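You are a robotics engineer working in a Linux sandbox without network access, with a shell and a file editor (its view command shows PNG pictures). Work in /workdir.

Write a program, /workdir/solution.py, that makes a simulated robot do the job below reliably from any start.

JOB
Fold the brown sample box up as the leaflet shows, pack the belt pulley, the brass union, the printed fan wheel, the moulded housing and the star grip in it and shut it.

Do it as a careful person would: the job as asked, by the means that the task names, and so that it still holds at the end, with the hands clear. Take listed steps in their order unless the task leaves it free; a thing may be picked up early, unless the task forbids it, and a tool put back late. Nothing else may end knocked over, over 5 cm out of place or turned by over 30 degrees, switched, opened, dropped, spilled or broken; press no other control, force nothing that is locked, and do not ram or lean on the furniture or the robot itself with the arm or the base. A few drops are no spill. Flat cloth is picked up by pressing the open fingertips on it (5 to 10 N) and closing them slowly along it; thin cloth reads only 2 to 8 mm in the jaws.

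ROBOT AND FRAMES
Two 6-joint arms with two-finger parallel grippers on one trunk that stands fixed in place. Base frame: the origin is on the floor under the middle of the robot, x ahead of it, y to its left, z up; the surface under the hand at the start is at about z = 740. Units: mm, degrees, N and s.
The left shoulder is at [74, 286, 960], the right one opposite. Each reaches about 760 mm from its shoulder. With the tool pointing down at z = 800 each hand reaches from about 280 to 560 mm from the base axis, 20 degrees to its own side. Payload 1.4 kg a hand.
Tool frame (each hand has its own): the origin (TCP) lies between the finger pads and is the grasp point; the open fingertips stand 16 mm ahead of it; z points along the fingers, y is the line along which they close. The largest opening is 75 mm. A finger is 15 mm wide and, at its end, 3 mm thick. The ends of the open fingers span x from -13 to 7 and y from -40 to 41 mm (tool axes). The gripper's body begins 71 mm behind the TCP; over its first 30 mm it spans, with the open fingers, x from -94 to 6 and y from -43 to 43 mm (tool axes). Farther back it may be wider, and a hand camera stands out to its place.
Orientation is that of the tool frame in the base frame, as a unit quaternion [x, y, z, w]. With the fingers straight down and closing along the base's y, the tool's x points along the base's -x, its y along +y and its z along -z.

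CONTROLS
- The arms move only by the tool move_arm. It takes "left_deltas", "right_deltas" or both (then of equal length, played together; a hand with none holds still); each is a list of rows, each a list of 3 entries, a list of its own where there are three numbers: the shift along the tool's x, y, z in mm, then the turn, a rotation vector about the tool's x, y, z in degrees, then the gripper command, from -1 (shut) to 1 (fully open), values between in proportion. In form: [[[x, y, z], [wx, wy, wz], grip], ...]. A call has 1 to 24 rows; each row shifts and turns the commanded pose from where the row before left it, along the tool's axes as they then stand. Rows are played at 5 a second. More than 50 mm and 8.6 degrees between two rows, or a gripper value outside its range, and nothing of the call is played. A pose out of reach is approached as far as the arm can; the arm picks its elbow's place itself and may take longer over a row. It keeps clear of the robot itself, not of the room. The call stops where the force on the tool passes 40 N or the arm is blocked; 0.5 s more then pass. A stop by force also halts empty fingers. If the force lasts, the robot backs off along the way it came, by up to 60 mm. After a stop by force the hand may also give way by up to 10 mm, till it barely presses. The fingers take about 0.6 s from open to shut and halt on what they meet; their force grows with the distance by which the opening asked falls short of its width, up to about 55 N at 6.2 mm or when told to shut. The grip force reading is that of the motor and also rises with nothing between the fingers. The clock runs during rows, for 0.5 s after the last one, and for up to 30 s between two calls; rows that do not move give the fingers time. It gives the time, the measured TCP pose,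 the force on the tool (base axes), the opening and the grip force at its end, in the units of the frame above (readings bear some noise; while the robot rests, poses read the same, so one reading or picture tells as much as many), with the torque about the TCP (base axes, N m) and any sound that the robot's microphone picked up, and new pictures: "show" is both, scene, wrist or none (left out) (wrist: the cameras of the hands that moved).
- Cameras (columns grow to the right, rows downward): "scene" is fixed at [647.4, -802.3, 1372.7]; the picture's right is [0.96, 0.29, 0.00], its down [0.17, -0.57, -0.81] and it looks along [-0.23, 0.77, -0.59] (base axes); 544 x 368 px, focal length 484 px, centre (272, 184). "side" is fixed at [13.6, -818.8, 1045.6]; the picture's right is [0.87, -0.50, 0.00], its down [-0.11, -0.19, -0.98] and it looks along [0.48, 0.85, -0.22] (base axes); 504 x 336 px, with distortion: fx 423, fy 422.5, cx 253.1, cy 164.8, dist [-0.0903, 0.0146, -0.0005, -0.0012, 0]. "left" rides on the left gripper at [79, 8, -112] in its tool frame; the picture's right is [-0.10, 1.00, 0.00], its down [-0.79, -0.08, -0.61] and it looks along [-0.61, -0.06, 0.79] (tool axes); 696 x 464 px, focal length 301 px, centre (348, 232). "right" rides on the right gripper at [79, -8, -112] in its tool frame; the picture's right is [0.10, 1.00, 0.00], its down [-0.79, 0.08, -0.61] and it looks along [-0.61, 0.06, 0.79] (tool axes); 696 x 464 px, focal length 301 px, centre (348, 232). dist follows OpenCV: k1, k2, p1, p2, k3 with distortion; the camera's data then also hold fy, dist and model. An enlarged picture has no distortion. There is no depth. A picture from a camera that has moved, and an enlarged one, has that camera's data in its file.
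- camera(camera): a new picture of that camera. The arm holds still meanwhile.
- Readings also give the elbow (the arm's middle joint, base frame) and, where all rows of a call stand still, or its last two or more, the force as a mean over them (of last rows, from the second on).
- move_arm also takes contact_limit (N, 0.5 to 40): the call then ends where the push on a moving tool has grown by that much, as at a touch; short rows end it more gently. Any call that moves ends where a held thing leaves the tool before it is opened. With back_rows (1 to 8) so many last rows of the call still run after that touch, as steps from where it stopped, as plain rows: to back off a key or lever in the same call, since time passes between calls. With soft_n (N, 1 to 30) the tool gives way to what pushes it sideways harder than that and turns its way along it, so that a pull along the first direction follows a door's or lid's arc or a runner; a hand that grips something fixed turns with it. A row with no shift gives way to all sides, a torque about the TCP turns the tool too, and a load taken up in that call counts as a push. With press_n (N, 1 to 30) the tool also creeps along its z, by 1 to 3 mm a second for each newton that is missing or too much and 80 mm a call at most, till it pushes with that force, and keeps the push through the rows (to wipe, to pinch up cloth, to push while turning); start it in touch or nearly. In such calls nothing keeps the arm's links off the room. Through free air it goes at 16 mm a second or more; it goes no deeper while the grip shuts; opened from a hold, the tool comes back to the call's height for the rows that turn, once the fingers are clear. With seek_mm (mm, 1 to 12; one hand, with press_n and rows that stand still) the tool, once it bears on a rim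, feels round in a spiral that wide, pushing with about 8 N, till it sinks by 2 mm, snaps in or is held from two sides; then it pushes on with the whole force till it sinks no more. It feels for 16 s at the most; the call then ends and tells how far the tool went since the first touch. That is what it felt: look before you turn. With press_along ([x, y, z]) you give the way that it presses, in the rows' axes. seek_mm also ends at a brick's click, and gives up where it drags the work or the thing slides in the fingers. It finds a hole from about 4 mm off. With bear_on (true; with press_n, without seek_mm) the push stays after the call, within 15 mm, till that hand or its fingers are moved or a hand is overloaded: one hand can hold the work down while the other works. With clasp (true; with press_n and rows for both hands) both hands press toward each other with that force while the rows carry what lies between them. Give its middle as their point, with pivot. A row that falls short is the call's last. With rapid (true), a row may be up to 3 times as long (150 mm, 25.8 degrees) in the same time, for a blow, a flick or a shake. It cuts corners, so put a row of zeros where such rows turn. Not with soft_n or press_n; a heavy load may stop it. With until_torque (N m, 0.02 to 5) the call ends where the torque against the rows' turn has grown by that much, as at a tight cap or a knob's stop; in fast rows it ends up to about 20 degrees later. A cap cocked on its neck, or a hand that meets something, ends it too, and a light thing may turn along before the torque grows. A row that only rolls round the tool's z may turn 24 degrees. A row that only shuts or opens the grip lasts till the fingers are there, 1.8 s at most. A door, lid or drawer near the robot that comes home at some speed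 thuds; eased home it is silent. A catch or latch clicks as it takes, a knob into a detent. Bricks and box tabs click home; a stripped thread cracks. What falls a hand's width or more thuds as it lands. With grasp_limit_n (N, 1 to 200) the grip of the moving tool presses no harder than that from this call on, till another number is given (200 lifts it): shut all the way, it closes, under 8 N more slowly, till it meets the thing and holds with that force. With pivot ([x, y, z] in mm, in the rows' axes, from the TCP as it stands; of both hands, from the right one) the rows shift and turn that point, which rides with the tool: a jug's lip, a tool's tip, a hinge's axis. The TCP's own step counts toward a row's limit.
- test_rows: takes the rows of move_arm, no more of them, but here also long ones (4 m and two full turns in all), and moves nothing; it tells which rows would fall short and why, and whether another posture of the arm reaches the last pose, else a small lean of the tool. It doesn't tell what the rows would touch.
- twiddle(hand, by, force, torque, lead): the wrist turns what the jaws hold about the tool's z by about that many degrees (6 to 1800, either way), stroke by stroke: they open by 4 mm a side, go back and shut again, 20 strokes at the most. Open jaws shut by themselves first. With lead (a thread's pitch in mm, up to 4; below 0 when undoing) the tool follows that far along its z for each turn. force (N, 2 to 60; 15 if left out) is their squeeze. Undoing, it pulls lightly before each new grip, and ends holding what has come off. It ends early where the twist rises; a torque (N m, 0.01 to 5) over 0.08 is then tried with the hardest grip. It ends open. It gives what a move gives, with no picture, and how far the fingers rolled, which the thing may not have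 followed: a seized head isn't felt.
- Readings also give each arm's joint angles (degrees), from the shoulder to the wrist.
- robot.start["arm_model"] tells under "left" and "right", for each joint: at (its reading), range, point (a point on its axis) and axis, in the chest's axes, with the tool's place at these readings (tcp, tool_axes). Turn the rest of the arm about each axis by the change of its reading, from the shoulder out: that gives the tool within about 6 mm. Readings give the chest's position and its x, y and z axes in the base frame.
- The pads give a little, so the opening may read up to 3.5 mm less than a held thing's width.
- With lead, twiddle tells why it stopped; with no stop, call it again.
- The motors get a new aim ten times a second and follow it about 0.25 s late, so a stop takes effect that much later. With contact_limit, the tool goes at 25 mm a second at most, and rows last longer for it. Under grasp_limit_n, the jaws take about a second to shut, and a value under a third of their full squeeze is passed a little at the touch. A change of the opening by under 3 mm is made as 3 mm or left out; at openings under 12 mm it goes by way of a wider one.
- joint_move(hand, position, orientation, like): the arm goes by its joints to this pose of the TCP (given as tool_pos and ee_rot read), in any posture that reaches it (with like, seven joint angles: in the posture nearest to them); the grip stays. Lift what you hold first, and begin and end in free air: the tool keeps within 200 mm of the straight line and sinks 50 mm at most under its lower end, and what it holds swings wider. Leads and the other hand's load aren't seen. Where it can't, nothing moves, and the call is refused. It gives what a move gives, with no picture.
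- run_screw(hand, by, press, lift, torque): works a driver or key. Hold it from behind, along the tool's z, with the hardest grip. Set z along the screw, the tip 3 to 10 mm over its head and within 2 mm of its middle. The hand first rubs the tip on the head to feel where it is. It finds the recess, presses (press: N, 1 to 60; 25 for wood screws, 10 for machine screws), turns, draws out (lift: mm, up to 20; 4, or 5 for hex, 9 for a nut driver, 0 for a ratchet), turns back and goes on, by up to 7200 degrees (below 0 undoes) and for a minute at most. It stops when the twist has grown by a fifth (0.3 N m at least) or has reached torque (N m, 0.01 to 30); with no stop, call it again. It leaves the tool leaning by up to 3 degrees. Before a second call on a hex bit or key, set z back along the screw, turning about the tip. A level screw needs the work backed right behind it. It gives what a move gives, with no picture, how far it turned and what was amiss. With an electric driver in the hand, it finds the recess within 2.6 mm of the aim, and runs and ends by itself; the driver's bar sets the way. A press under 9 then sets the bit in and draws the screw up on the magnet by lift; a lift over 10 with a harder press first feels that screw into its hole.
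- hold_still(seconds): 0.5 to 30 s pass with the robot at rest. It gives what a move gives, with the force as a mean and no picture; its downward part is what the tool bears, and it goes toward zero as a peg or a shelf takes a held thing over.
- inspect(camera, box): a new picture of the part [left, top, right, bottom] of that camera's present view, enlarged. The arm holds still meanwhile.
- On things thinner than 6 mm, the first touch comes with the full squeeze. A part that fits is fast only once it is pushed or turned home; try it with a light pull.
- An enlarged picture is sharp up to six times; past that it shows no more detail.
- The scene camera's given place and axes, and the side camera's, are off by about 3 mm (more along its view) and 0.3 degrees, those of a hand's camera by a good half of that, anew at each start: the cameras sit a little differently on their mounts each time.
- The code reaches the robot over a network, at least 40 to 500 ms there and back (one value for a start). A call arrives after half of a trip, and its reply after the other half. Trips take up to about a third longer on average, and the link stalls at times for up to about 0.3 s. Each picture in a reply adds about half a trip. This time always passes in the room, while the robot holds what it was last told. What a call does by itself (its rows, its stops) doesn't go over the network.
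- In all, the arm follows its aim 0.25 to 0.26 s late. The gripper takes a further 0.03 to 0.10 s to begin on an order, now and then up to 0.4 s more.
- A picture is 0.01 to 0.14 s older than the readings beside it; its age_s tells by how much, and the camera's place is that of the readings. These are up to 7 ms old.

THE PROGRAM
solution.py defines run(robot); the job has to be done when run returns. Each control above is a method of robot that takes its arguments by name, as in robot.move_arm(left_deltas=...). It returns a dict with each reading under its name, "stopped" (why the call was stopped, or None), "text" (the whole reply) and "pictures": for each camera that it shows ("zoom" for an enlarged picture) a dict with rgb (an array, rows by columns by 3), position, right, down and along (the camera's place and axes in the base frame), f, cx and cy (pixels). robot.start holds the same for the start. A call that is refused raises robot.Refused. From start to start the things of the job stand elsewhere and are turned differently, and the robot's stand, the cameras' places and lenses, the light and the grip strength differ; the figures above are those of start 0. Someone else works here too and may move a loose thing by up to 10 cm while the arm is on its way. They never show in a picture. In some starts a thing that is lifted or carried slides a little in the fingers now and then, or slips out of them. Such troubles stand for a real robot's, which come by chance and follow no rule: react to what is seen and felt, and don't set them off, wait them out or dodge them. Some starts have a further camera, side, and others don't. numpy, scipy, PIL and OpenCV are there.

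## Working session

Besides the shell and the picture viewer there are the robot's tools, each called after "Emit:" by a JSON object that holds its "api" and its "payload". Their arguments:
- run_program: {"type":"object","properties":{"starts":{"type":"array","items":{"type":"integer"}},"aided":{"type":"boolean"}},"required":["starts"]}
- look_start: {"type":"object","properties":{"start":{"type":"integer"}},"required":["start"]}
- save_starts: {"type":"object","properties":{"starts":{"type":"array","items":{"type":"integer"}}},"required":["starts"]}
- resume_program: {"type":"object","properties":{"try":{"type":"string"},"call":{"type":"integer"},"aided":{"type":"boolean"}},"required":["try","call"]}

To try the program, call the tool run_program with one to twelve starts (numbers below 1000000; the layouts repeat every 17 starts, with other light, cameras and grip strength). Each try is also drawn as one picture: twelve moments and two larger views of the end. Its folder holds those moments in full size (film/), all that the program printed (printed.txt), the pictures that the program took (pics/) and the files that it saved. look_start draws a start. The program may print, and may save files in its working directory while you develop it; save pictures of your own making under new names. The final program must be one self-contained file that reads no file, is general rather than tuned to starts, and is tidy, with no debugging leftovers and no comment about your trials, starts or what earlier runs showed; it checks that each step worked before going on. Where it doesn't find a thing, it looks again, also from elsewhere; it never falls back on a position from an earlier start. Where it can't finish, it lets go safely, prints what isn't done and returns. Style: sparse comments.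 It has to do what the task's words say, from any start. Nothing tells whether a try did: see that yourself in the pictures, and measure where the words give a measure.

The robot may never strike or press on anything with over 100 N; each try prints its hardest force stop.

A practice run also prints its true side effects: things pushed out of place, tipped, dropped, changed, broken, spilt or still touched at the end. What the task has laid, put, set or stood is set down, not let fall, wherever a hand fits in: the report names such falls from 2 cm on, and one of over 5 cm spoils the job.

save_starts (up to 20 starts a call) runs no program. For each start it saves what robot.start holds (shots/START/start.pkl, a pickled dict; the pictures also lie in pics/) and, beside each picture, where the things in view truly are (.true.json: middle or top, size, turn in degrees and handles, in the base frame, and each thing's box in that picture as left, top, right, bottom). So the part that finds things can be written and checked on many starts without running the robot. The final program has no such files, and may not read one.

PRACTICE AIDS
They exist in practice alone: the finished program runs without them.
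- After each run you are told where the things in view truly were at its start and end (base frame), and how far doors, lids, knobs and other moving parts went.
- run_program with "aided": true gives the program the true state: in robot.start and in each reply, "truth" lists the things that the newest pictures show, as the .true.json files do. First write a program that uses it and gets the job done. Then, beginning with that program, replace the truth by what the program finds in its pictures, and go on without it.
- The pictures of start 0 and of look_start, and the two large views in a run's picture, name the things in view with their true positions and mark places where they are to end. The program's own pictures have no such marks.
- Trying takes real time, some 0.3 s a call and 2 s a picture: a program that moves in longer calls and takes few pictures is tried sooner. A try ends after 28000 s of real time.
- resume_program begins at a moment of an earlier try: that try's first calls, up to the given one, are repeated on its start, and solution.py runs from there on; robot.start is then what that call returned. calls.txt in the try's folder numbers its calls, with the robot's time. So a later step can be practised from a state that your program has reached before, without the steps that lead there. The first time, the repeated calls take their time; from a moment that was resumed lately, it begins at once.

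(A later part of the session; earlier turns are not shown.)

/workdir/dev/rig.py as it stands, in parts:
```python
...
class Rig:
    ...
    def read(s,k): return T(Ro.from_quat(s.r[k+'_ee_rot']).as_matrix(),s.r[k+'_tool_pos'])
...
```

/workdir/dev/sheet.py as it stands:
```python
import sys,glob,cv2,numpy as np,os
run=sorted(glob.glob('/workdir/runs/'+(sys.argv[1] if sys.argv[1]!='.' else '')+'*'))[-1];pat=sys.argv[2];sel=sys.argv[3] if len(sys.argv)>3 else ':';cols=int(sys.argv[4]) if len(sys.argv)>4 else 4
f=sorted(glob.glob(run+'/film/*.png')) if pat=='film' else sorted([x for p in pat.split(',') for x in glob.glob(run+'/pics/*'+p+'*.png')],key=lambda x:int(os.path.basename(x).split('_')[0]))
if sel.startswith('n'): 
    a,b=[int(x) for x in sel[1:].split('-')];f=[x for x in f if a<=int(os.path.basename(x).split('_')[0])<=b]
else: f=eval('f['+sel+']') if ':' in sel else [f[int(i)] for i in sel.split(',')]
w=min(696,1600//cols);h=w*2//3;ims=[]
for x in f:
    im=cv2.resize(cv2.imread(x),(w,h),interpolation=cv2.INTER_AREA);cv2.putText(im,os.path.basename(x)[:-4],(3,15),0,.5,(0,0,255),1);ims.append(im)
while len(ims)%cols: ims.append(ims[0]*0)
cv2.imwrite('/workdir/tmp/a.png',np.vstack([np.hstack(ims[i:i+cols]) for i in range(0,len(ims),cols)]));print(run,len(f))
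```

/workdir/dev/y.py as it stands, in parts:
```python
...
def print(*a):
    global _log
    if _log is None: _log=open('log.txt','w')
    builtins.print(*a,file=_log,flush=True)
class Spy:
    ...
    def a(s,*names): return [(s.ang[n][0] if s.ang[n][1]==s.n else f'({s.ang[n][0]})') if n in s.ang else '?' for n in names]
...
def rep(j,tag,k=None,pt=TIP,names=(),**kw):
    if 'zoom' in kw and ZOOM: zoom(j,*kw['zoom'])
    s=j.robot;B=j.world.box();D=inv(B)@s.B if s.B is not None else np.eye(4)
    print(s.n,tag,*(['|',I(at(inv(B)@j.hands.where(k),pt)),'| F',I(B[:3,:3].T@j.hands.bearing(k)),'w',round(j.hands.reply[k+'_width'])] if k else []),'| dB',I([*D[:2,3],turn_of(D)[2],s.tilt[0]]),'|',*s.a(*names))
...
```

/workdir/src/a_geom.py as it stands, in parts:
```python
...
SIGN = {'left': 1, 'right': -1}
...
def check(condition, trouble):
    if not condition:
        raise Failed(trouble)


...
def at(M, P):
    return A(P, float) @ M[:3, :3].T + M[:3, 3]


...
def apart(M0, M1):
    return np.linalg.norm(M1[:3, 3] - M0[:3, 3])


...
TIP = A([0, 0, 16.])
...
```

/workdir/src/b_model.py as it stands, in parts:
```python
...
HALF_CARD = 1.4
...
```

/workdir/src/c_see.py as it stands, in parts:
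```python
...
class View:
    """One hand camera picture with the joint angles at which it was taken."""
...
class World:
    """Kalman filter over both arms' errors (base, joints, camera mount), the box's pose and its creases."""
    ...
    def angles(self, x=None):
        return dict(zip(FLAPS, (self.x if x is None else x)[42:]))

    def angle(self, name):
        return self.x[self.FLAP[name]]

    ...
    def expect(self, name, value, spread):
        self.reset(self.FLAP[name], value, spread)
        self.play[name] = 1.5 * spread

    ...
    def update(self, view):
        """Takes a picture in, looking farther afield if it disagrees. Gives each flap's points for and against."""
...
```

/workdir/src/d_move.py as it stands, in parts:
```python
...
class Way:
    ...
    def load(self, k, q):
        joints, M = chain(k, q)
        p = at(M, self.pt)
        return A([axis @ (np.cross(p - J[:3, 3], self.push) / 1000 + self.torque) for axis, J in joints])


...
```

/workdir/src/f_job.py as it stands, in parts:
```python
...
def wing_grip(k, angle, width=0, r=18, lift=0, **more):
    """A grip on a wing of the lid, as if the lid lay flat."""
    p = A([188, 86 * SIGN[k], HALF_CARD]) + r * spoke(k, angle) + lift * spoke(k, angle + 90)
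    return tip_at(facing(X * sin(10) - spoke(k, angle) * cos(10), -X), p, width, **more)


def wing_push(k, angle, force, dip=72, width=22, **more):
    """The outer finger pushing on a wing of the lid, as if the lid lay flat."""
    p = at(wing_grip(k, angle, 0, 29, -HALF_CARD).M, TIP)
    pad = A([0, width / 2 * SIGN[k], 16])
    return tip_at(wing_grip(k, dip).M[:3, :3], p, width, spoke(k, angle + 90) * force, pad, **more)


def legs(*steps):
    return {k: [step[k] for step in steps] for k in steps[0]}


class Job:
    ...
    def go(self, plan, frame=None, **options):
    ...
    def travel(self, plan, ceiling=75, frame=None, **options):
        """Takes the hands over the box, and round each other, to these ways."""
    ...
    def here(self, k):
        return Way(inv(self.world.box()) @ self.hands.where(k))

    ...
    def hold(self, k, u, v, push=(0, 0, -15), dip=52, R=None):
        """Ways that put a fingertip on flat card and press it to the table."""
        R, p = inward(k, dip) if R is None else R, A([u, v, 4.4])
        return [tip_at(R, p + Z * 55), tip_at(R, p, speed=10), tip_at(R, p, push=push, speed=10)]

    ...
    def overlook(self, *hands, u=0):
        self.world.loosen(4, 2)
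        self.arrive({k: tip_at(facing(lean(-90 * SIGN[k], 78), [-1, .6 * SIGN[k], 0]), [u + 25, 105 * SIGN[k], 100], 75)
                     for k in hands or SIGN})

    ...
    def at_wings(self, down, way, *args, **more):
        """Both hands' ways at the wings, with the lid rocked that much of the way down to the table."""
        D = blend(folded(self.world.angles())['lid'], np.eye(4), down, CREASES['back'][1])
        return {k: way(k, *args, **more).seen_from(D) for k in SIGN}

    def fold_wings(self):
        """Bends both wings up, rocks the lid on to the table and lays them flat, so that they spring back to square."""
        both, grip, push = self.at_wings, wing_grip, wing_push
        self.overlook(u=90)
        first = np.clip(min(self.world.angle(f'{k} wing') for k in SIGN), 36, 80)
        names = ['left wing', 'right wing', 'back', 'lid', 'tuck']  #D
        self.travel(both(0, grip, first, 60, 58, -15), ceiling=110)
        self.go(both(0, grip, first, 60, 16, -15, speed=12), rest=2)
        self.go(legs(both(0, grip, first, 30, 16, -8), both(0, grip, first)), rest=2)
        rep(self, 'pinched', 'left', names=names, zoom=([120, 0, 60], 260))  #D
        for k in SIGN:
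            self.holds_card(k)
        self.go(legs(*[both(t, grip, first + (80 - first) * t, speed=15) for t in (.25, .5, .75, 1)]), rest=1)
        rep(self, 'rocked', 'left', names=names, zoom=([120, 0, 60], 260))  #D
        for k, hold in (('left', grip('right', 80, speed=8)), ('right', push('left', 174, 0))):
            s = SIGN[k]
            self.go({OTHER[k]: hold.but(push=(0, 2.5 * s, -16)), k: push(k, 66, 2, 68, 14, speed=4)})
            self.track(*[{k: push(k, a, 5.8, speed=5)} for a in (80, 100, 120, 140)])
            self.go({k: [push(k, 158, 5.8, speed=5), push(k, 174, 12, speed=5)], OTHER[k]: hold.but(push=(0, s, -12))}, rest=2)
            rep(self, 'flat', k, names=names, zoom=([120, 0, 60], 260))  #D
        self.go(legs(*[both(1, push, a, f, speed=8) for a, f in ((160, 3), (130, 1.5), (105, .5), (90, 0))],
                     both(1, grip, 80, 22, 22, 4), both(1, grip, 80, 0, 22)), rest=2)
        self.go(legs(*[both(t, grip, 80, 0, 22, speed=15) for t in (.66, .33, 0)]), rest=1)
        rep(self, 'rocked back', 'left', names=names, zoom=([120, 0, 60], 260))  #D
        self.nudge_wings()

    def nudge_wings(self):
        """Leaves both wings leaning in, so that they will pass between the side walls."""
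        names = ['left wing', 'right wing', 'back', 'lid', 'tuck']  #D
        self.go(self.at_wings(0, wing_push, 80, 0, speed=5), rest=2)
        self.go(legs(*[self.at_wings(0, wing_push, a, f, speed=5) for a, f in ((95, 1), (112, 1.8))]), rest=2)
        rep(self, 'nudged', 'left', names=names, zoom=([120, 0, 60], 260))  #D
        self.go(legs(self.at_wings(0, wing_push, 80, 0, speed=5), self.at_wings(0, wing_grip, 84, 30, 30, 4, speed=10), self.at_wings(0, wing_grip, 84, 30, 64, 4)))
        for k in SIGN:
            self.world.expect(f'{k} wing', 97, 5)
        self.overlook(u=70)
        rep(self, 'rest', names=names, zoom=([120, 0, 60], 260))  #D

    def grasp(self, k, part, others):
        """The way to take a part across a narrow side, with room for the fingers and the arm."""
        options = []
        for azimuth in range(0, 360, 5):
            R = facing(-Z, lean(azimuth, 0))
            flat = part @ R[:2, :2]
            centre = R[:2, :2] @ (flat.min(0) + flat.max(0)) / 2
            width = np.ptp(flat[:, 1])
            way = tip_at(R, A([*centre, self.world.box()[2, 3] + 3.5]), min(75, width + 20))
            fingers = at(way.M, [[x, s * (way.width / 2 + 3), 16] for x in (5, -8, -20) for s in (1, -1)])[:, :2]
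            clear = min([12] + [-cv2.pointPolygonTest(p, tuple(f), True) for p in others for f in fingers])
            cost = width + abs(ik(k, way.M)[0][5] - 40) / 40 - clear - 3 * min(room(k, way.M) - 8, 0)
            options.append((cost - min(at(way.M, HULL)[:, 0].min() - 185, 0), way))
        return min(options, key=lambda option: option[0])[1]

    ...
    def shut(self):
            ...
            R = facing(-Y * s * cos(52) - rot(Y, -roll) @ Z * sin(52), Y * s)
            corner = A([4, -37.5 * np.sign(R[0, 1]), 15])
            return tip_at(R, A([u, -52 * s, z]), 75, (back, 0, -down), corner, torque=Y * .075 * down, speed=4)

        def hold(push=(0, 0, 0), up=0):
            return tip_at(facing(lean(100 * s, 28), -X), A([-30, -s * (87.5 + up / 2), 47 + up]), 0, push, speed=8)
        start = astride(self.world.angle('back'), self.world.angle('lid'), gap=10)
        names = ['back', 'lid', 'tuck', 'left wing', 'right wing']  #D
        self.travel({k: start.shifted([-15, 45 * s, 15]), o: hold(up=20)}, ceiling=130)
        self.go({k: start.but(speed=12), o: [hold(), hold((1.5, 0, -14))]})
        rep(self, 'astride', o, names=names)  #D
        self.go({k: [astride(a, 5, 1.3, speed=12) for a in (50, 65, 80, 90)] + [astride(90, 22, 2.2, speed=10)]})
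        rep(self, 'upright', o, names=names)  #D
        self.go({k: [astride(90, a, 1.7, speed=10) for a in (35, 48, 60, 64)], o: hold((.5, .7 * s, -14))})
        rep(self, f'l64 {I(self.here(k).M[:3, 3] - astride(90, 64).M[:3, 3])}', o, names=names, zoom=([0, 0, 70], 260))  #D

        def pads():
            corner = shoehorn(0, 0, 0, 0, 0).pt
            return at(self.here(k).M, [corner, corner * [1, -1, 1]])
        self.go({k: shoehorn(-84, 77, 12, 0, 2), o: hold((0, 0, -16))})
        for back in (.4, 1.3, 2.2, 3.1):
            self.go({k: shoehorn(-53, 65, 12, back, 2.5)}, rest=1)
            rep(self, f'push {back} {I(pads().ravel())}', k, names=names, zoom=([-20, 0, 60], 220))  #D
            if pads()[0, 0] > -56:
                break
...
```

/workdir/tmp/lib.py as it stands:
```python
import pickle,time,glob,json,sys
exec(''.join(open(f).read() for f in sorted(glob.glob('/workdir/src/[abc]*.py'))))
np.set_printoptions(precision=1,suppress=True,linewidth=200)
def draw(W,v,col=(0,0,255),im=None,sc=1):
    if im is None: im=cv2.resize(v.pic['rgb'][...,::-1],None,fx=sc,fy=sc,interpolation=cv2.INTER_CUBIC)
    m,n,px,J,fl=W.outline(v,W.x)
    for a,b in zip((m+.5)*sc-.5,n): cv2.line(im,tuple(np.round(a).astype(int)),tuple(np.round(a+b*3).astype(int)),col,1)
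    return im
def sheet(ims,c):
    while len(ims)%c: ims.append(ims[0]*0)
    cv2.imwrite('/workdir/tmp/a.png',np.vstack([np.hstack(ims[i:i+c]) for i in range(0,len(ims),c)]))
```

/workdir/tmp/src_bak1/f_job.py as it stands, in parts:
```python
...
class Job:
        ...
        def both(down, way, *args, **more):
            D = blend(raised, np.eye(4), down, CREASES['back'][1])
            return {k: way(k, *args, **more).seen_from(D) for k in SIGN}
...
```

Emit:
{"api": "resume_program", "payload": {"try": "061_start0", "call": 166, "aided": true}}

```text
start 0: the program ran to its end; ended at 718 s after 95 calls; force stops 0; side effects: return box lid is still touched; return box flap is still touched; sample star does not stay where it was left; sample housing does not stay where it was left; picture: runs/062_start0/film.png
truly, at the start (base frame, mm): brown sample box middle [437.0, -69.0, 741.0], turned -60.0 degrees; belt pulley middle [407.0, 176.0, 748.0], turned -90.0 degrees; brown sample box inside top [439.0, -69.0, 743.0], turned -60.0 degrees; brass union middle [494.0, 211.0, 749.0], turned 12.0 degrees; printed fan wheel middle [370.0, -285.0, 749.0], turned -102.0 degrees; moulded housing middle [478.0, -262.0, 748.0], turned 70.0 degrees; star grip middle [419.0, -346.0, 749.0], turned -110.0 degrees; brown sample box left front ear middle [299.0, -17.0, 741.0], turned to -0.0 degrees (shut 90.0, open 0.0); brown sample box inner wall middle [313.0, -140.0, 741.0], turned to 0.0 degrees (shut 90.0, open 0.0); brown sample box right front ear middle [412.0, -215.0, 741.0], turned to -0.0 degrees (shut 90.0, open 0.0); brown sample box wall top middle [335.0, -128.0, 741.0], turned to -0.0 degrees (shut 90.0, open 0.0); brown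 sample box left side middle [380.0, 30.0, 741.0], turned to 0.0 degrees (shut 90.0, open 0.0); brown sample box front wall middle [357.0, -115.0, 741.0], turned to -0.0 degrees (shut 90.0, open 0.0); brown sample box right side middle [494.0, -169.0, 741.0], turned to 0.0 degrees (shut 90.0, open 0.0); brown sample box left back ear middle [460.0, 75.0, 741.0], turned to 0.0 degrees (shut 90.0, open 0.0); brown sample box back wall middle [517.0, -24.0, 741.0], turned to -0.0 degrees (shut 90.0, open 0.0)
truly, at the end (base frame, mm): brown sample box middle [244.0, -46.0, 744.0], turned -91.0 degrees; belt pulley middle [269.0, -15.0, 761.0], turned 137.0 degrees; brown sample box inside top [245.0, -46.0, 746.0], turned -91.0 degrees; brass union middle [218.0, 7.0, 745.0], turned -151.0 degrees; printed fan wheel middle [270.0, -72.0, 764.0], turned 15.0 degrees; moulded housing middle [218.0, -101.0, 750.0], turned -91.0 degrees; star grip middle [218.0, -46.0, 748.0], turned 71.0 degrees; brown sample box lid middle [318.0, -42.0, 866.0], turned to 42.2 degrees (shut 90.0, open 0.0); brown sample box left lid wing middle [303.0, 47.0, 861.0], turned to 84.5 degrees (shut 90.0, open 0.0); brown sample box lid flap middle [285.0, -39.0, 927.0], turned to 81.3 degrees (shut 90.0, open 0.0); brown sample box left back ear middle [302.0, 21.0, 782.0], turned to 90.1 degrees (shut 90.0, open 0.0); brown sample box back wall middle [321.0, -46.0, 784.0], turned to 43.9 degrees (shut 90.0, open 0.0); brown sample box right lid wing middle [299.0, -129.0, 869.0], turned to 90.3 degrees (shut 90.0, open 0.0); brown sample box right back ear middle [299.0, -111.0, 788.0], turned to 89.8 degrees (shut 90.0, open 0.0); brown sample box left side middle [239.0, 46.0, 762.0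], turned to 90.4 degrees (shut 90.0, open 0.0); brown sample box wall top middle [168.0, -43.0, 769.0], turned to 81.3 degrees (shut 90.0, open 0.0)
truly, parts that move: brown sample box left front ear turns from 90 (shut) to 0 (open) degrees: -0 at the start, -0 to 89.6 on the way, 89.6 at the end; brown sample box inner wall turns from 90 (shut) to 0 (open) degrees: 0 at the start, 0 to 99 on the way, 97.6 at the end; brown sample box right front ear turns from 90 (shut) to 0 (open) degrees: -0 at the start, -0 to 89.6 on the way, 89.6 at the end; brown sample box wall top turns from 90 (shut) to 0 (open) degrees: -0 at the start, -0 to 81.7 on the way, 81.3 at the end; brown sample box left side turns from 90 (shut) to 0 (open) degrees: 0 at the start, 0 to 90.7 on the way, 90.4 at the end; brown sample box front wall turns from 90 (shut) to 0 (open) degrees: -0 at the start, -0 to 89.7 on the way, 89.4 at the end; brown sample box right side turns from 90 (shut) to 0 (open) degrees: 0 at the start, 0 to 90.5 on the way, 90.1 at the end; brown sample box left back ear turns from 90 (shut) to 0 (open) degrees: 0 at the start, 0 to 91.2 on the way, 90.1 at the end
```

```bash
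cd /workdir && dev/lg | cut -c1-150 | grep -v "CLASH.*box\|^parts\|took\| put "
```

```text
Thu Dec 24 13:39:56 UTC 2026
== runs/062_start0
# wings 166 461
170 pinched | 156 103 84 | F -2 -0 2 w 2 | dB 2 -4 -1 0 | 36.0 35.4 37.0 1.6 66.1
171 rocked | 190 88 24 | F 1 0 -0 w 2 | dB 14 -4 -1 33 | 79.1 79.2 33.9 -0.8 66.0
177 flat | 190 49 11 | F 1 -2 -13 w 22 | dB 14 -6 -1 34 | 172.0 79.6 33.8 0.1 65.9
183 flat | 184 -54 12 | F 2 4 -14 w 22 | dB 13 -6 -1 34 | 172.0 172.0 33.7 0.0 65.9
185 rocked back | 151 93 93 | F -2 0 0 w 2 | dB 3 -4 0 1 | 79.8 80.3 33.5 5.4 65.9
187 nudged | 141 59 102 | F 1 -1 -1 w 22 | dB 3 -4 0 0 | 85.8 80.3 34.2 -0.3 65.9
  look 189 left [120   5] [  3.1 -11.7   0.1]
189 rest | dB 1 -3 -1 0 | 85.5 80.3 33.6 -0.4 65.9
# pack 189 520
# shut 248 674
251 astride | -28 90 48 | F 2 0 -13 w 0 | dB -2 -4 -1 0 | 33.6 -0.4 65.9 (85.5) 80.3
252 upright | -28 90 48 | F 1 -0 -14 w 0 | dB -3 -5 -2 0 | (33.6) 20.6 65.8 85.5 80.3
253 l64 31 -5 13 | -28 89 48 | F 2 1 -15 w 0 | dB -3 -5 -2 0 | (33.6) 42.0 65.5 85.3 80.3
255 push 0.4 -42 51 73 30 49 91 | -6 54 84 | F 1 2 -3 w 75 | dB -4 -5 -2 0 | 90.5 42.0 65.4 85.2 (80.3)
256 down -34 51 67 38 49 89 | 2 54 80 | F -0 4 -17 w 75 | dB -4 -5 -2 0 | 90.6 42.4 65.8 84.0 (80.3)
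257 forth -34 51 68 38 48 88 | 1 53 80 | F -8 -1 -11 w 75 | dB -4 -5 -2 0 | 90.6 42.4 64.9 82.7 (80.3)
258 off -35 50 77 39 48 88 | 1 52 84 | F -6 1 -7 w 75 | dB -4 -5 -2 0 | 90.6 37.4 62.3 83.9 (80.3)
259 up | -33 58 92 | F -2 -1 0 w 75 | dB -42 2 -1 0 | 89.9 30.7 61.3 84.1 (80.3)
260 pressed | -27 14 74 | F -1 1 -16 w 69 | dB -90 -28 -7 0 | 36.0 78.6 73.3 84.4 90.3
261 free | -46 2 114 | F -0 -0 3 w 69 | dB -111 -43 -7 17 | 43.9 42.2 81.3 84.5 90.3
```

```bash
cd /workdir && cat > tmp/st.py <<'E'
"""state before each view vs truth: RUN lo hi names"""
exec(open('/workdir/tmp/lib.py').read())
run=sorted(glob.glob('/workdir/runs/'+sys.argv[1]+'*'))[-1];V=pickle.load(open(run+'/views.pkl','rb'));names=sys.argv[4].split(',')
for d in V:
    if not int(sys.argv[2])<=d['n']<=int(sys.argv[3]): continue
    W=World(740);W.x,W.P=d['x'].copy(),d['P'].copy();W.play=d['play'];v=View(d['k'],d['pic'],d['tool'],d['q'],d['width']);a0=W.angles();g=W.update(v);a=W.angles()
    print(d['n'],d['k'][0],g.sum(1),' '.join(f"{n}:{a0[n]:.0f}>{a[n]:.0f}~{W.P[W.FLAP[n],W.FLAP[n]]**.5:.1f}/{d['ang'].get(n,[-1])[0]:.0f}" for n in names))
E
python3 tmp/st.py 062 166 196 "back,lid,tuck,left wing,right wing"; grep CLASH runs/062*/log.txt | head -8; python3 tmp/v3.py 062 167l,167r
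```

```text
167 l [108   3] back:38>38~0.6/38 lid:2>1~0.8/0 tuck:69>67~1.1/66 left wing:1>1~0.5/1 right wing:0>0~0.0/-1
167 r [114   4] back:38>38~0.4/38 lid:1>1~0.7/0 tuck:67>67~0.7/66 left wing:1>1~0.5/1 right wing:0>0~0.0/-1
189 l [120   5] back:38>31~0.8/34 lid:1>1~1.1/-0 tuck:67>65~2.3/66 left wing:97>97~7.3/86 right wing:97>97~7.3/80
189 r [120   6] back:31>31~0.6/34 lid:1>1~0.8/-0 tuck:65>64~1.8/66 left wing:97>85~3.7/86 right wing:97>97~7.3/80
190 l [154   8] back:31>32~0.5/34 lid:1>1~0.7/-0 tuck:64>63~1.6/66 left wing:85>84~3.7/86 right wing:97>97~7.3/80
190 r [192   5] back:32>31~0.9/34 lid:1>2~1.1/-0 tuck:63>64~1.1/66 left wing:84>83~1.0/86 right wing:97>97~9.0/80
191 l [157   5] back:32>32~0.4/34 lid:1>1~0.6/-0 tuck:64>64~0.8/66 left wing:83>83~0.9/86 right wing:97>97~7.3/80
192 l [37  3] back:32>32~0.4/34 lid:1>1~0.5/-0 tuck:64>65~0.8/66 left wing:83>83~0.9/86 right wing:97>97~7.3/80
CLASH 170 box left 2
CLASH 170 box right 2
CLASH 171 box right 2
CLASH 172 box left 3
CLASH 173 box left 4
CLASH 174 box left 4
CLASH 175 box left 2
CLASH 176 box left 2
167 left left wing:1>1/1#19-2
167 right left wing:1>1/1#9-4
```

View /workdir/tmp/a.png

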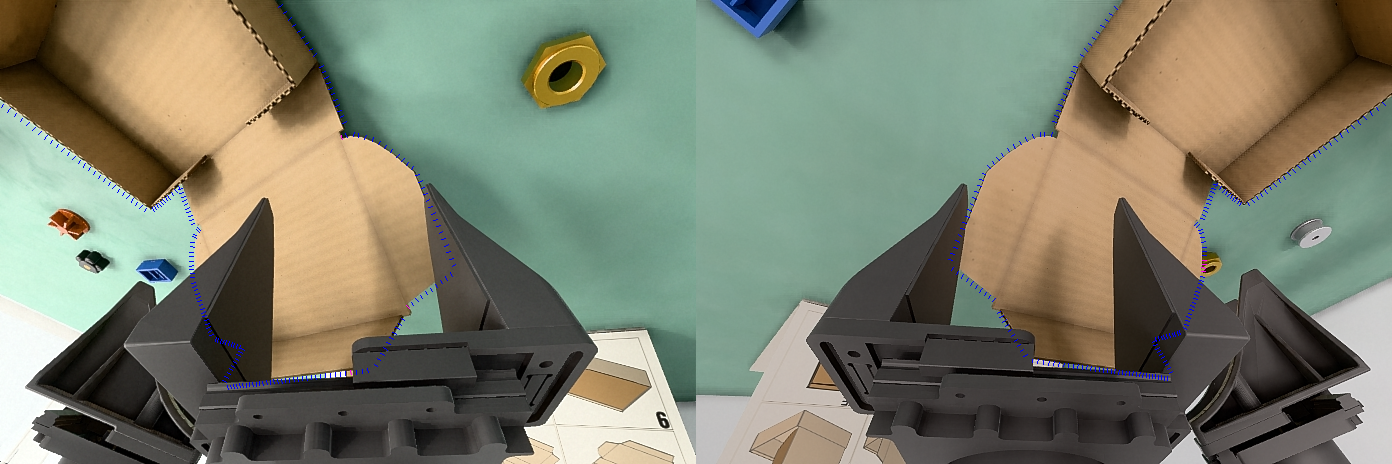

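```bash
cd /workdir && python3 - <<'E'
p='src/f_job.py';s=open(p).read()
i=s.index("        self.nudge_wings()\n\n    def nudge_wings");j=s.index("    def grasp(self, k, part, others):")
s=s[:i]+'''        self.go(legs(both(0, grip, 80, 26, 22), both(0, grip, 80, 26, 22), both(0, grip, 80, 26, 62)))
        self.world.expect('back', self.world.angle('back') - 4, 3)
        for k in SIGN:
            self.world.expect(f'{k} wing', 82, 4)
        rep(self, 'rest', names=names, zoom=([120, 0, 60], 260))  #D

    def nudge_wings(self):
        """Leaves both wings leaning in, so that they will pass between the side walls."""
        def push(angle, force=0, r=24, **more):
            return self.at_wings(0, wing_push, angle, force, 72, 0, r, **more)
        names = ['left wing', 'right wing', 'back', 'lid', 'tuck']  #D
        self.travel(push(66, r=56), ceiling=110)
        self.go(legs(push(52, speed=12), push(80, .5, speed=5), push(97, 1.3, speed=5), push(114, 2, speed=5)), rest=2)
        rep(self, 'nudged', 'left', names=names, zoom=([120, 0, 60], 260))  #D
        self.go(legs(push(90, speed=5), push(65, speed=8), push(66, r=56)))
        for k in SIGN:
            self.world.expect(f'{k} wing', 98, 4)

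'''+s[j:]
s=s.replace("def wing_push(k, angle, force, dip=72, width=22, **more):","def wing_push(k, angle, force, dip=72, width=22, r=29, **more):")
s=s.replace("at(wing_grip(k, angle, 0, 29, -HALF_CARD).M, TIP)","at(wing_grip(k, angle, 0, r, -HALF_CARD).M, TIP)")
s=s.replace("""        self.overlook(u=70)

        def astride""","""        self.overlook(u=70)
        self.nudge_wings()
        self.overlook(u=70)

        def astride""")
s=s.replace("""        def pads():""","""        check(apart(self.here(k).M, astride(90, 64).M) < 24, 'the lid does not come down')

        def pads():""")
s=s.replace("zoom=([0, 0, 70], 260))  #D\n\n        check(apart","zoom=([0, 0, 70], 260))  #D\n        check(apart")
open(p,'w').write(s)
E
python3 dev/margins.py 402,0 2>&1 | tail -3; dev/b from=062_start0:shut ZOOM=False
```

```text
            402,0                   
resume 062_start0 call 248
```

Emit:
{"api": "resume_program", "payload": {"try": "062_start0", "call": 248, "aided": true}}

```text
start 0: the program ran to its end; ended at 707 s after 9 calls; force stops 0; side effects: return box lid is still touched; return box left side is still touched; picture: runs/063_start0/film.png
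truly, at the start (base frame, mm): brown sample box middle [437.0, -69.0, 741.0], turned -60.0 degrees; belt pulley middle [407.0, 176.0, 748.0], turned -90.0 degrees; brown sample box inside top [439.0, -69.0, 743.0], turned -60.0 degrees; brass union middle [494.0, 211.0, 749.0], turned 12.0 degrees; printed fan wheel middle [370.0, -285.0, 749.0], turned -102.0 degrees; moulded housing middle [478.0, -262.0, 748.0], turned 70.0 degrees; star grip middle [419.0, -346.0, 749.0], turned -110.0 degrees; brown sample box left front ear middle [299.0, -17.0, 741.0], turned to -0.0 degrees (shut 90.0, open 0.0); brown sample box inner wall middle [313.0, -140.0, 741.0], turned to 0.0 degrees (shut 90.0, open 0.0); brown sample box right front ear middle [412.0, -215.0, 741.0], turned to -0.0 degrees (shut 90.0, open 0.0); brown sample box wall top middle [335.0, -128.0, 741.0], turned to -0.0 degrees (shut 90.0, open 0.0); brown sample box left side middle [380.0, 30.0, 741.0], turned to 0.0 degrees (shut 90.0, open 0.0); brown sample box front wall middle [357.0, -115.0, 741.0], turned to -0.0 degrees (shut 90.0, open 0.0); brown sample box right side middle [494.0, -169.0, 741.0], turned to 0.0 degrees (shut 90.0, open 0.0); brown sample box left back ear middle [460.0, 75.0, 741.0], turned to 0.0 degrees (shut 90.0, open 0.0); brown sample box back wall middle [517.0, -24.0, 741.0], turned to -0.0 degrees (shut 90.0, open 0.0)
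truly, at the end (base frame, mm): brown sample box middle [348.0, 2.0, 741.0], turned -86.0 degrees; belt pulley middle [373.0, 35.0, 751.0], turned 143.0 degrees; brown sample box inside top [349.0, 2.0, 743.0], turned -86.0 degrees; brass union middle [320.0, 52.0, 752.0], turned -148.0 degrees; printed fan wheel middle [379.0, -22.0, 752.0], turned 19.0 degrees; moulded housing middle [329.0, -55.0, 752.0], turned -86.0 degrees; star grip middle [325.0, -1.0, 752.0], turned 75.0 degrees; brown sample box lid flap middle [312.0, 0.0, 874.0], turned to 65.5 degrees (shut 90.0, open 0.0); brown sample box left side middle [341.0, 93.0, 764.0], turned to 90.6 degrees (shut 90.0, open 0.0); brown sample box left lid wing middle [352.0, 89.0, 824.0], turned to 92.4 degrees (shut 90.0, open 0.0); brown sample box lid middle [373.0, 4.0, 833.0], turned to 42.5 degrees (shut 90.0, open 0.0); brown sample box wall top middle [282.0, -3.0, 787.0], turned to 81.3 degrees (shut 90.0, open 0.0); brown sample box inner wall middle [286.0, -2.0, 765.0], turned to 97.6 degrees (shut 90.0, open 0.0); brown sample box front wall middle [279.0, -3.0, 764.0], turned to 89.4 degrees (shut 90.0, open 0.0); brown sample box left back ear middle [409.0, 72.0, 764.0], turned to 90.1 degrees (shut 90.0, open 0.0); brown sample box right lid wing middle [365.0, -87.0, 824.0], turned to 77.9 degrees (shut 90.0, open 0.0)
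truly, parts that move: brown sample box left front ear turns from 90 (shut) to 0 (open) degrees: -0 at the start, -0 to -0 on the way, -0 at the end; brown sample box inner wall turns from 90 (shut) to 0 (open) degrees: 0 at the start, 0 to 97.7 on the way, 97.6 at the end; brown sample box right front ear turns from 90 (shut) to 0 (open) degrees: -0 at the start, -0 to -0 on the way, -0 at the end; brown sample box wall top turns from 90 (shut) to 0 (open) degrees: -0 at the start, -0 to 81.3 on the way, 81.3 at the end; brown sample box left side turns from 90 (shut) to 0 (open) degrees: 0 at the start, 0 to 90.6 on the way, 90.6 at the end; brown sample box front wall turns from 90 (shut) to 0 (open) degrees: -0 at the start, -0 to 89.4 on the way, 89.4 at the end; brown sample box right side turns from 90 (shut) to 0 (open) degrees: 0 at the start, 0 to 90.4 on the way, 90.3 at the end; brown sample box left back ear turns from 90 (shut) to 0 (open) degrees: 0 at the start, 0 to 90.1 on the way, 90.1 at the end
```

```bash
cd /workdir && dev/lg | cut -c1-150 | grep -v "CLASH.*box\|^parts\|took\| put "
```

```text
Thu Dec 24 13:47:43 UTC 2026
== runs/063_start0
# shut 248 674
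251 nudged | 156 73 87 | F 2 -1 -0 w 0 | dB -1 -3 0 0 | 103.7 99.8 27.5 -1.1 65.8
255 astride | -28 90 48 | F -2 -1 -14 w 0 | dB -0 -4 -1 0 | 27.7 -1.2 65.8 (92.4) 79.0
256 upright | -28 90 48 | F 1 0 -15 w 0 | dB -2 -5 -2 0 | (27.7) 20.7 65.8 92.4 79.0
257 l64 30 -7 13 | -29 89 48 | F -0 -1 -13 w 0 | dB -2 -5 -2 0 | (27.7) 42.5 65.5 92.4 77.9
FAILED 257 shut the lid does not come down [1408, 22]
```

```bash
cd /workdir && python3 - <<'E'
p='src/f_job.py';s=open(p).read()
s=s.replace("""        self.go(legs(push(90, speed=5), push(65, speed=8), push(66, r=56)))
""","""        self.go(legs(push(90, speed=5), push(65, speed=8)))
        rep(self, 'off', 'left', names=names, zoom=([120, 0, 60], 260))  #D
        self.go(push(66, r=56))
        rep(self, 'up', 'left', names=names, zoom=([120, 0, 60], 260))  #D
""")
s=s.replace("""        self.nudge_wings()
        self.overlook(u=70)
""","""        self.nudge_wings()
        self.overlook(u=70)
        rep(self, 'looked', 'left', names=['left wing', 'right wing', 'back'], zoom=([120, 0, 60], 260))  #D
""")
s=s.replace("""o: hold(up=20)}, ceiling=130)
""","""o: hold(up=20)}, ceiling=130)
        rep(self, 'near', o, names=names, zoom=([120, 0, 60], 260))  #D
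""")
s=s.replace("rep(self, 'astride', o, names=names)","rep(self, 'astride', o, names=names, zoom=([120, 0, 60], 260))")
open(p,'w').write(s)
E
dev/b from=062_start0:shut
```

```text
resume 062_start0 call 248
```

Emit:
{"api": "resume_program", "payload": {"try": "062_start0", "call": 248, "aided": true}}

```text
start 0: the program ran to its end; ended at 733 s after 32 calls; force stops 0; side effects: none; picture: runs/064_start0/film.png
truly, at the start (base frame, mm): brown sample box middle [437.0, -69.0, 741.0], turned -60.0 degrees; belt pulley middle [407.0, 176.0, 748.0], turned -90.0 degrees; brown sample box inside top [439.0, -69.0, 743.0], turned -60.0 degrees; brass union middle [494.0, 211.0, 749.0], turned 12.0 degrees; printed fan wheel middle [370.0, -285.0, 749.0], turned -102.0 degrees; moulded housing middle [478.0, -262.0, 748.0], turned 70.0 degrees; star grip middle [419.0, -346.0, 749.0], turned -110.0 degrees; brown sample box left front ear middle [299.0, -17.0, 741.0], turned to -0.0 degrees (shut 90.0, open 0.0); brown sample box inner wall middle [313.0, -140.0, 741.0], turned to 0.0 degrees (shut 90.0, open 0.0); brown sample box right front ear middle [412.0, -215.0, 741.0], turned to -0.0 degrees (shut 90.0, open 0.0); brown sample box wall top middle [335.0, -128.0, 741.0], turned to -0.0 degrees (shut 90.0, open 0.0); brown sample box left side middle [380.0, 30.0, 741.0], turned to 0.0 degrees (shut 90.0, open 0.0); brown sample box front wall middle [357.0, -115.0, 741.0], turned to -0.0 degrees (shut 90.0, open 0.0); brown sample box right side middle [494.0, -169.0, 741.0], turned to 0.0 degrees (shut 90.0, open 0.0); brown sample box left back ear middle [460.0, 75.0, 741.0], turned to 0.0 degrees (shut 90.0, open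 0.0); brown sample box back wall middle [517.0, -24.0, 741.0], turned to -0.0 degrees (shut 90.0, open 0.0)
truly, at the end (base frame, mm): brown sample box middle [349.0, 3.0, 741.0], turned -85.0 degrees; belt pulley middle [374.0, 37.0, 751.0], turned 144.0 degrees; brown sample box inside top [351.0, 4.0, 743.0], turned -85.0 degrees; brass union middle [320.0, 53.0, 752.0], turned -146.0 degrees; printed fan wheel middle [381.0, -20.0, 752.0], turned 20.0 degrees; moulded housing middle [332.0, -54.0, 751.0], turned -84.0 degrees; star grip middle [326.0, 0.0, 752.0], turned 76.0 degrees; brown sample box wall top middle [283.0, -3.0, 787.0], turned to 81.5 degrees (shut 90.0, open 0.0); brown sample box lid middle [356.0, 4.0, 785.0], turned to 93.6 degrees (shut 90.0, open 0.0); brown sample box lid flap middle [291.0, -2.0, 766.0], turned to 86.0 degrees (shut 90.0, open 0.0); brown sample box inner wall middle [287.0, -2.0, 765.0], turned to 97.5 degrees (shut 90.0, open 0.0); brown sample box front wall middle [280.0, -3.0, 764.0], turned to 89.4 degrees (shut 90.0, open 0.0); brown sample box left side middle [340.0, 94.0, 764.0], turned to 90.6 degrees (shut 90.0, open 0.0); brown sample box left lid wing middle [346.0, 88.0, 769.0], turned to 98.5 degrees (shut 90.0, open 0.0); brown sample box right front ear middle [289.0, -65.0, 764.0], turned to 89.6 degrees (shut 90.0, open 0.0); brown sample box right lid wing middle [361.0, -80.0, 769.0], turned to 98.4 degrees (shut 90.0, open 0.0)
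truly, parts that move: brown sample box left front ear turns from 90 (shut) to 0 (open) degrees: -0 at the start, -0 to 89.6 on the way, 89.6 at the end; brown sample box inner wall turns from 90 (shut) to 0 (open) degrees: 0 at the start, 0 to 97.7 on the way, 97.5 at the end; brown sample box right front ear turns from 90 (shut) to 0 (open) degrees: -0 at the start, -0 to 89.6 on the way, 89.6 at the end; brown sample box wall top turns from 90 (shut) to 0 (open) degrees: -0 at the start, -0 to 81.5 on the way, 81.5 at the end; brown sample box left side turns from 90 (shut) to 0 (open) degrees: 0 at the start, 0 to 90.6 on the way, 90.6 at the end; brown sample box front wall turns from 90 (shut) to 0 (open) degrees: -0 at the start, -0 to 89.5 on the way, 89.4 at the end; brown sample box right side turns from 90 (shut) to 0 (open) degrees: 0 at the start, 0 to 90.3 on the way, 90.2 at the end; brown sample box left back ear turns from 90 (shut) to 0 (open) degrees: 0 at the start, 0 to 90.1 on the way, 89.4 at the end
```

```bash
cd /workdir && dev/lg | cut -c1-150 | grep -v "CLASH.*box\|^parts\|took\| put "; python3 dev/sheet.py . zoom 0:6 3
```

```text
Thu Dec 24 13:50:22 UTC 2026
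== runs/064_start0
# shut 248 674
252 nudged | 155 73 87 | F 2 -1 -0 w 0 | dB -1 -3 0 0 | 103.6 109.1 27.6 -1.1 65.8
254 off | 157 98 83 | F -1 2 1 w 0 | dB -1 -3 0 0 | 98.2 98.6 27.5 -1.2 65.8
256 up | 140 109 109 | F -6 3 2 w 0 | dB -1 -3 0 0 | 98.2 98.6 27.5 -1.2 65.8
258 looked | 96 105 101 | F 1 -1 -1 w 75 | dB -1 -4 -0 0 | 98.2 98.6 27.5
260 near | -31 98 68 | F 1 0 -2 w 0 | dB -1 -4 -0 0 | (27.5) -1.2 65.8 (98.2) 98.6
262 astride | -29 89 47 | F 2 -1 -16 w 0 | dB -1 -4 -0 0 | 27.6 -1.2 65.8 (98.2) 98.6
263 upright | -29 90 48 | F 1 1 -14 w 0 | dB -1 -4 -0 0 | (27.6) 21.3 65.8 98.2 98.6
265 l64 1 -5 -0 | -30 89 48 | F 1 -0 -14 w 0 | dB -2 -4 -0 0 | (27.6) 64.4 65.5 98.2 (98.6)
268 push 0.4 -55 47 64 19 48 79 | -18 51 74 | F 2 0 -2 w 75 | dB -2 -4 -0 0 | 87.4 63.1 95.8 98.2 (98.6)
270 down -58 49 47 15 49 63 | -22 53 57 | F -0 1 -9 w 75 | dB -2 -4 -0 0 | 88.7 79.8 100.3 98.2 (98.6)
272 forth -58 48 46 15 48 62 | -22 52 56 | F -4 2 -1 w 75 | dB -2 -4 -1 0 | 88.6 80.4 99.9 98.2 (98.6)
274 off -91 46 53 -16 45 48 | -53 49 52 | F -2 -0 0 w 75 | dB -2 -5 -1 0 | (88.6) 91.1 89.2 98.5 (98.6)
276 up | -50 55 82 | F 0 -0 1 w 75 | dB -2 -5 -1 0 | (88.6) 93.7 86.0 98.5 (98.6)
278 pressed | -55 -7 52 | F 1 1 -12 w 26 | dB -2 -5 -1 0 | (88.6) 93.6 86.0 (98.5) 98.5
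280 free | -51 -3 112 | F -2 -2 2 w 26 | dB -2 -5 -1 0 | (88.6) 93.6 86.0 98.5 98.4
/workdir/runs/064_start0 6
```

```bash
cd /workdir && python3 - <<'E'
p='src/f_job.py';s=open(p).read()
i=s.index("        self.go(legs(push(52, speed=12)");j=s.index("        for k in SIGN:\n            self.world.expect(f'{k} wing', 98, 4)")
s=s[:i]+'''        self.go(legs(push(45, speed=12), push(80, .6, speed=5), push(96, 1.5, speed=5), push(108, 2.2, speed=5)), rest=2)
        rep(self, 'nudged', 'left', names=names, zoom=([120, 0, 60], 260))  #D
        self.go(legs(push(100, .5, 36, speed=8), push(94, r=62)))
        self.world.expect('back', self.world.angle('back') - 2, 3)
'''+s[j:]
s=s.replace("def push(angle, force=0, r=24, **more):","def push(angle, force=0, r=20, **more):")
s=s.replace("""        rep(self, 'near', o, names=names, zoom=([120, 0, 60], 260))  #D
""","")
open(p,'w').write(s)
E
python3 dev/fake.py 13 | grep -v CLASH | tail -3; dev/b ZOOM=False
```

```text
layout 13 sim time 57
```

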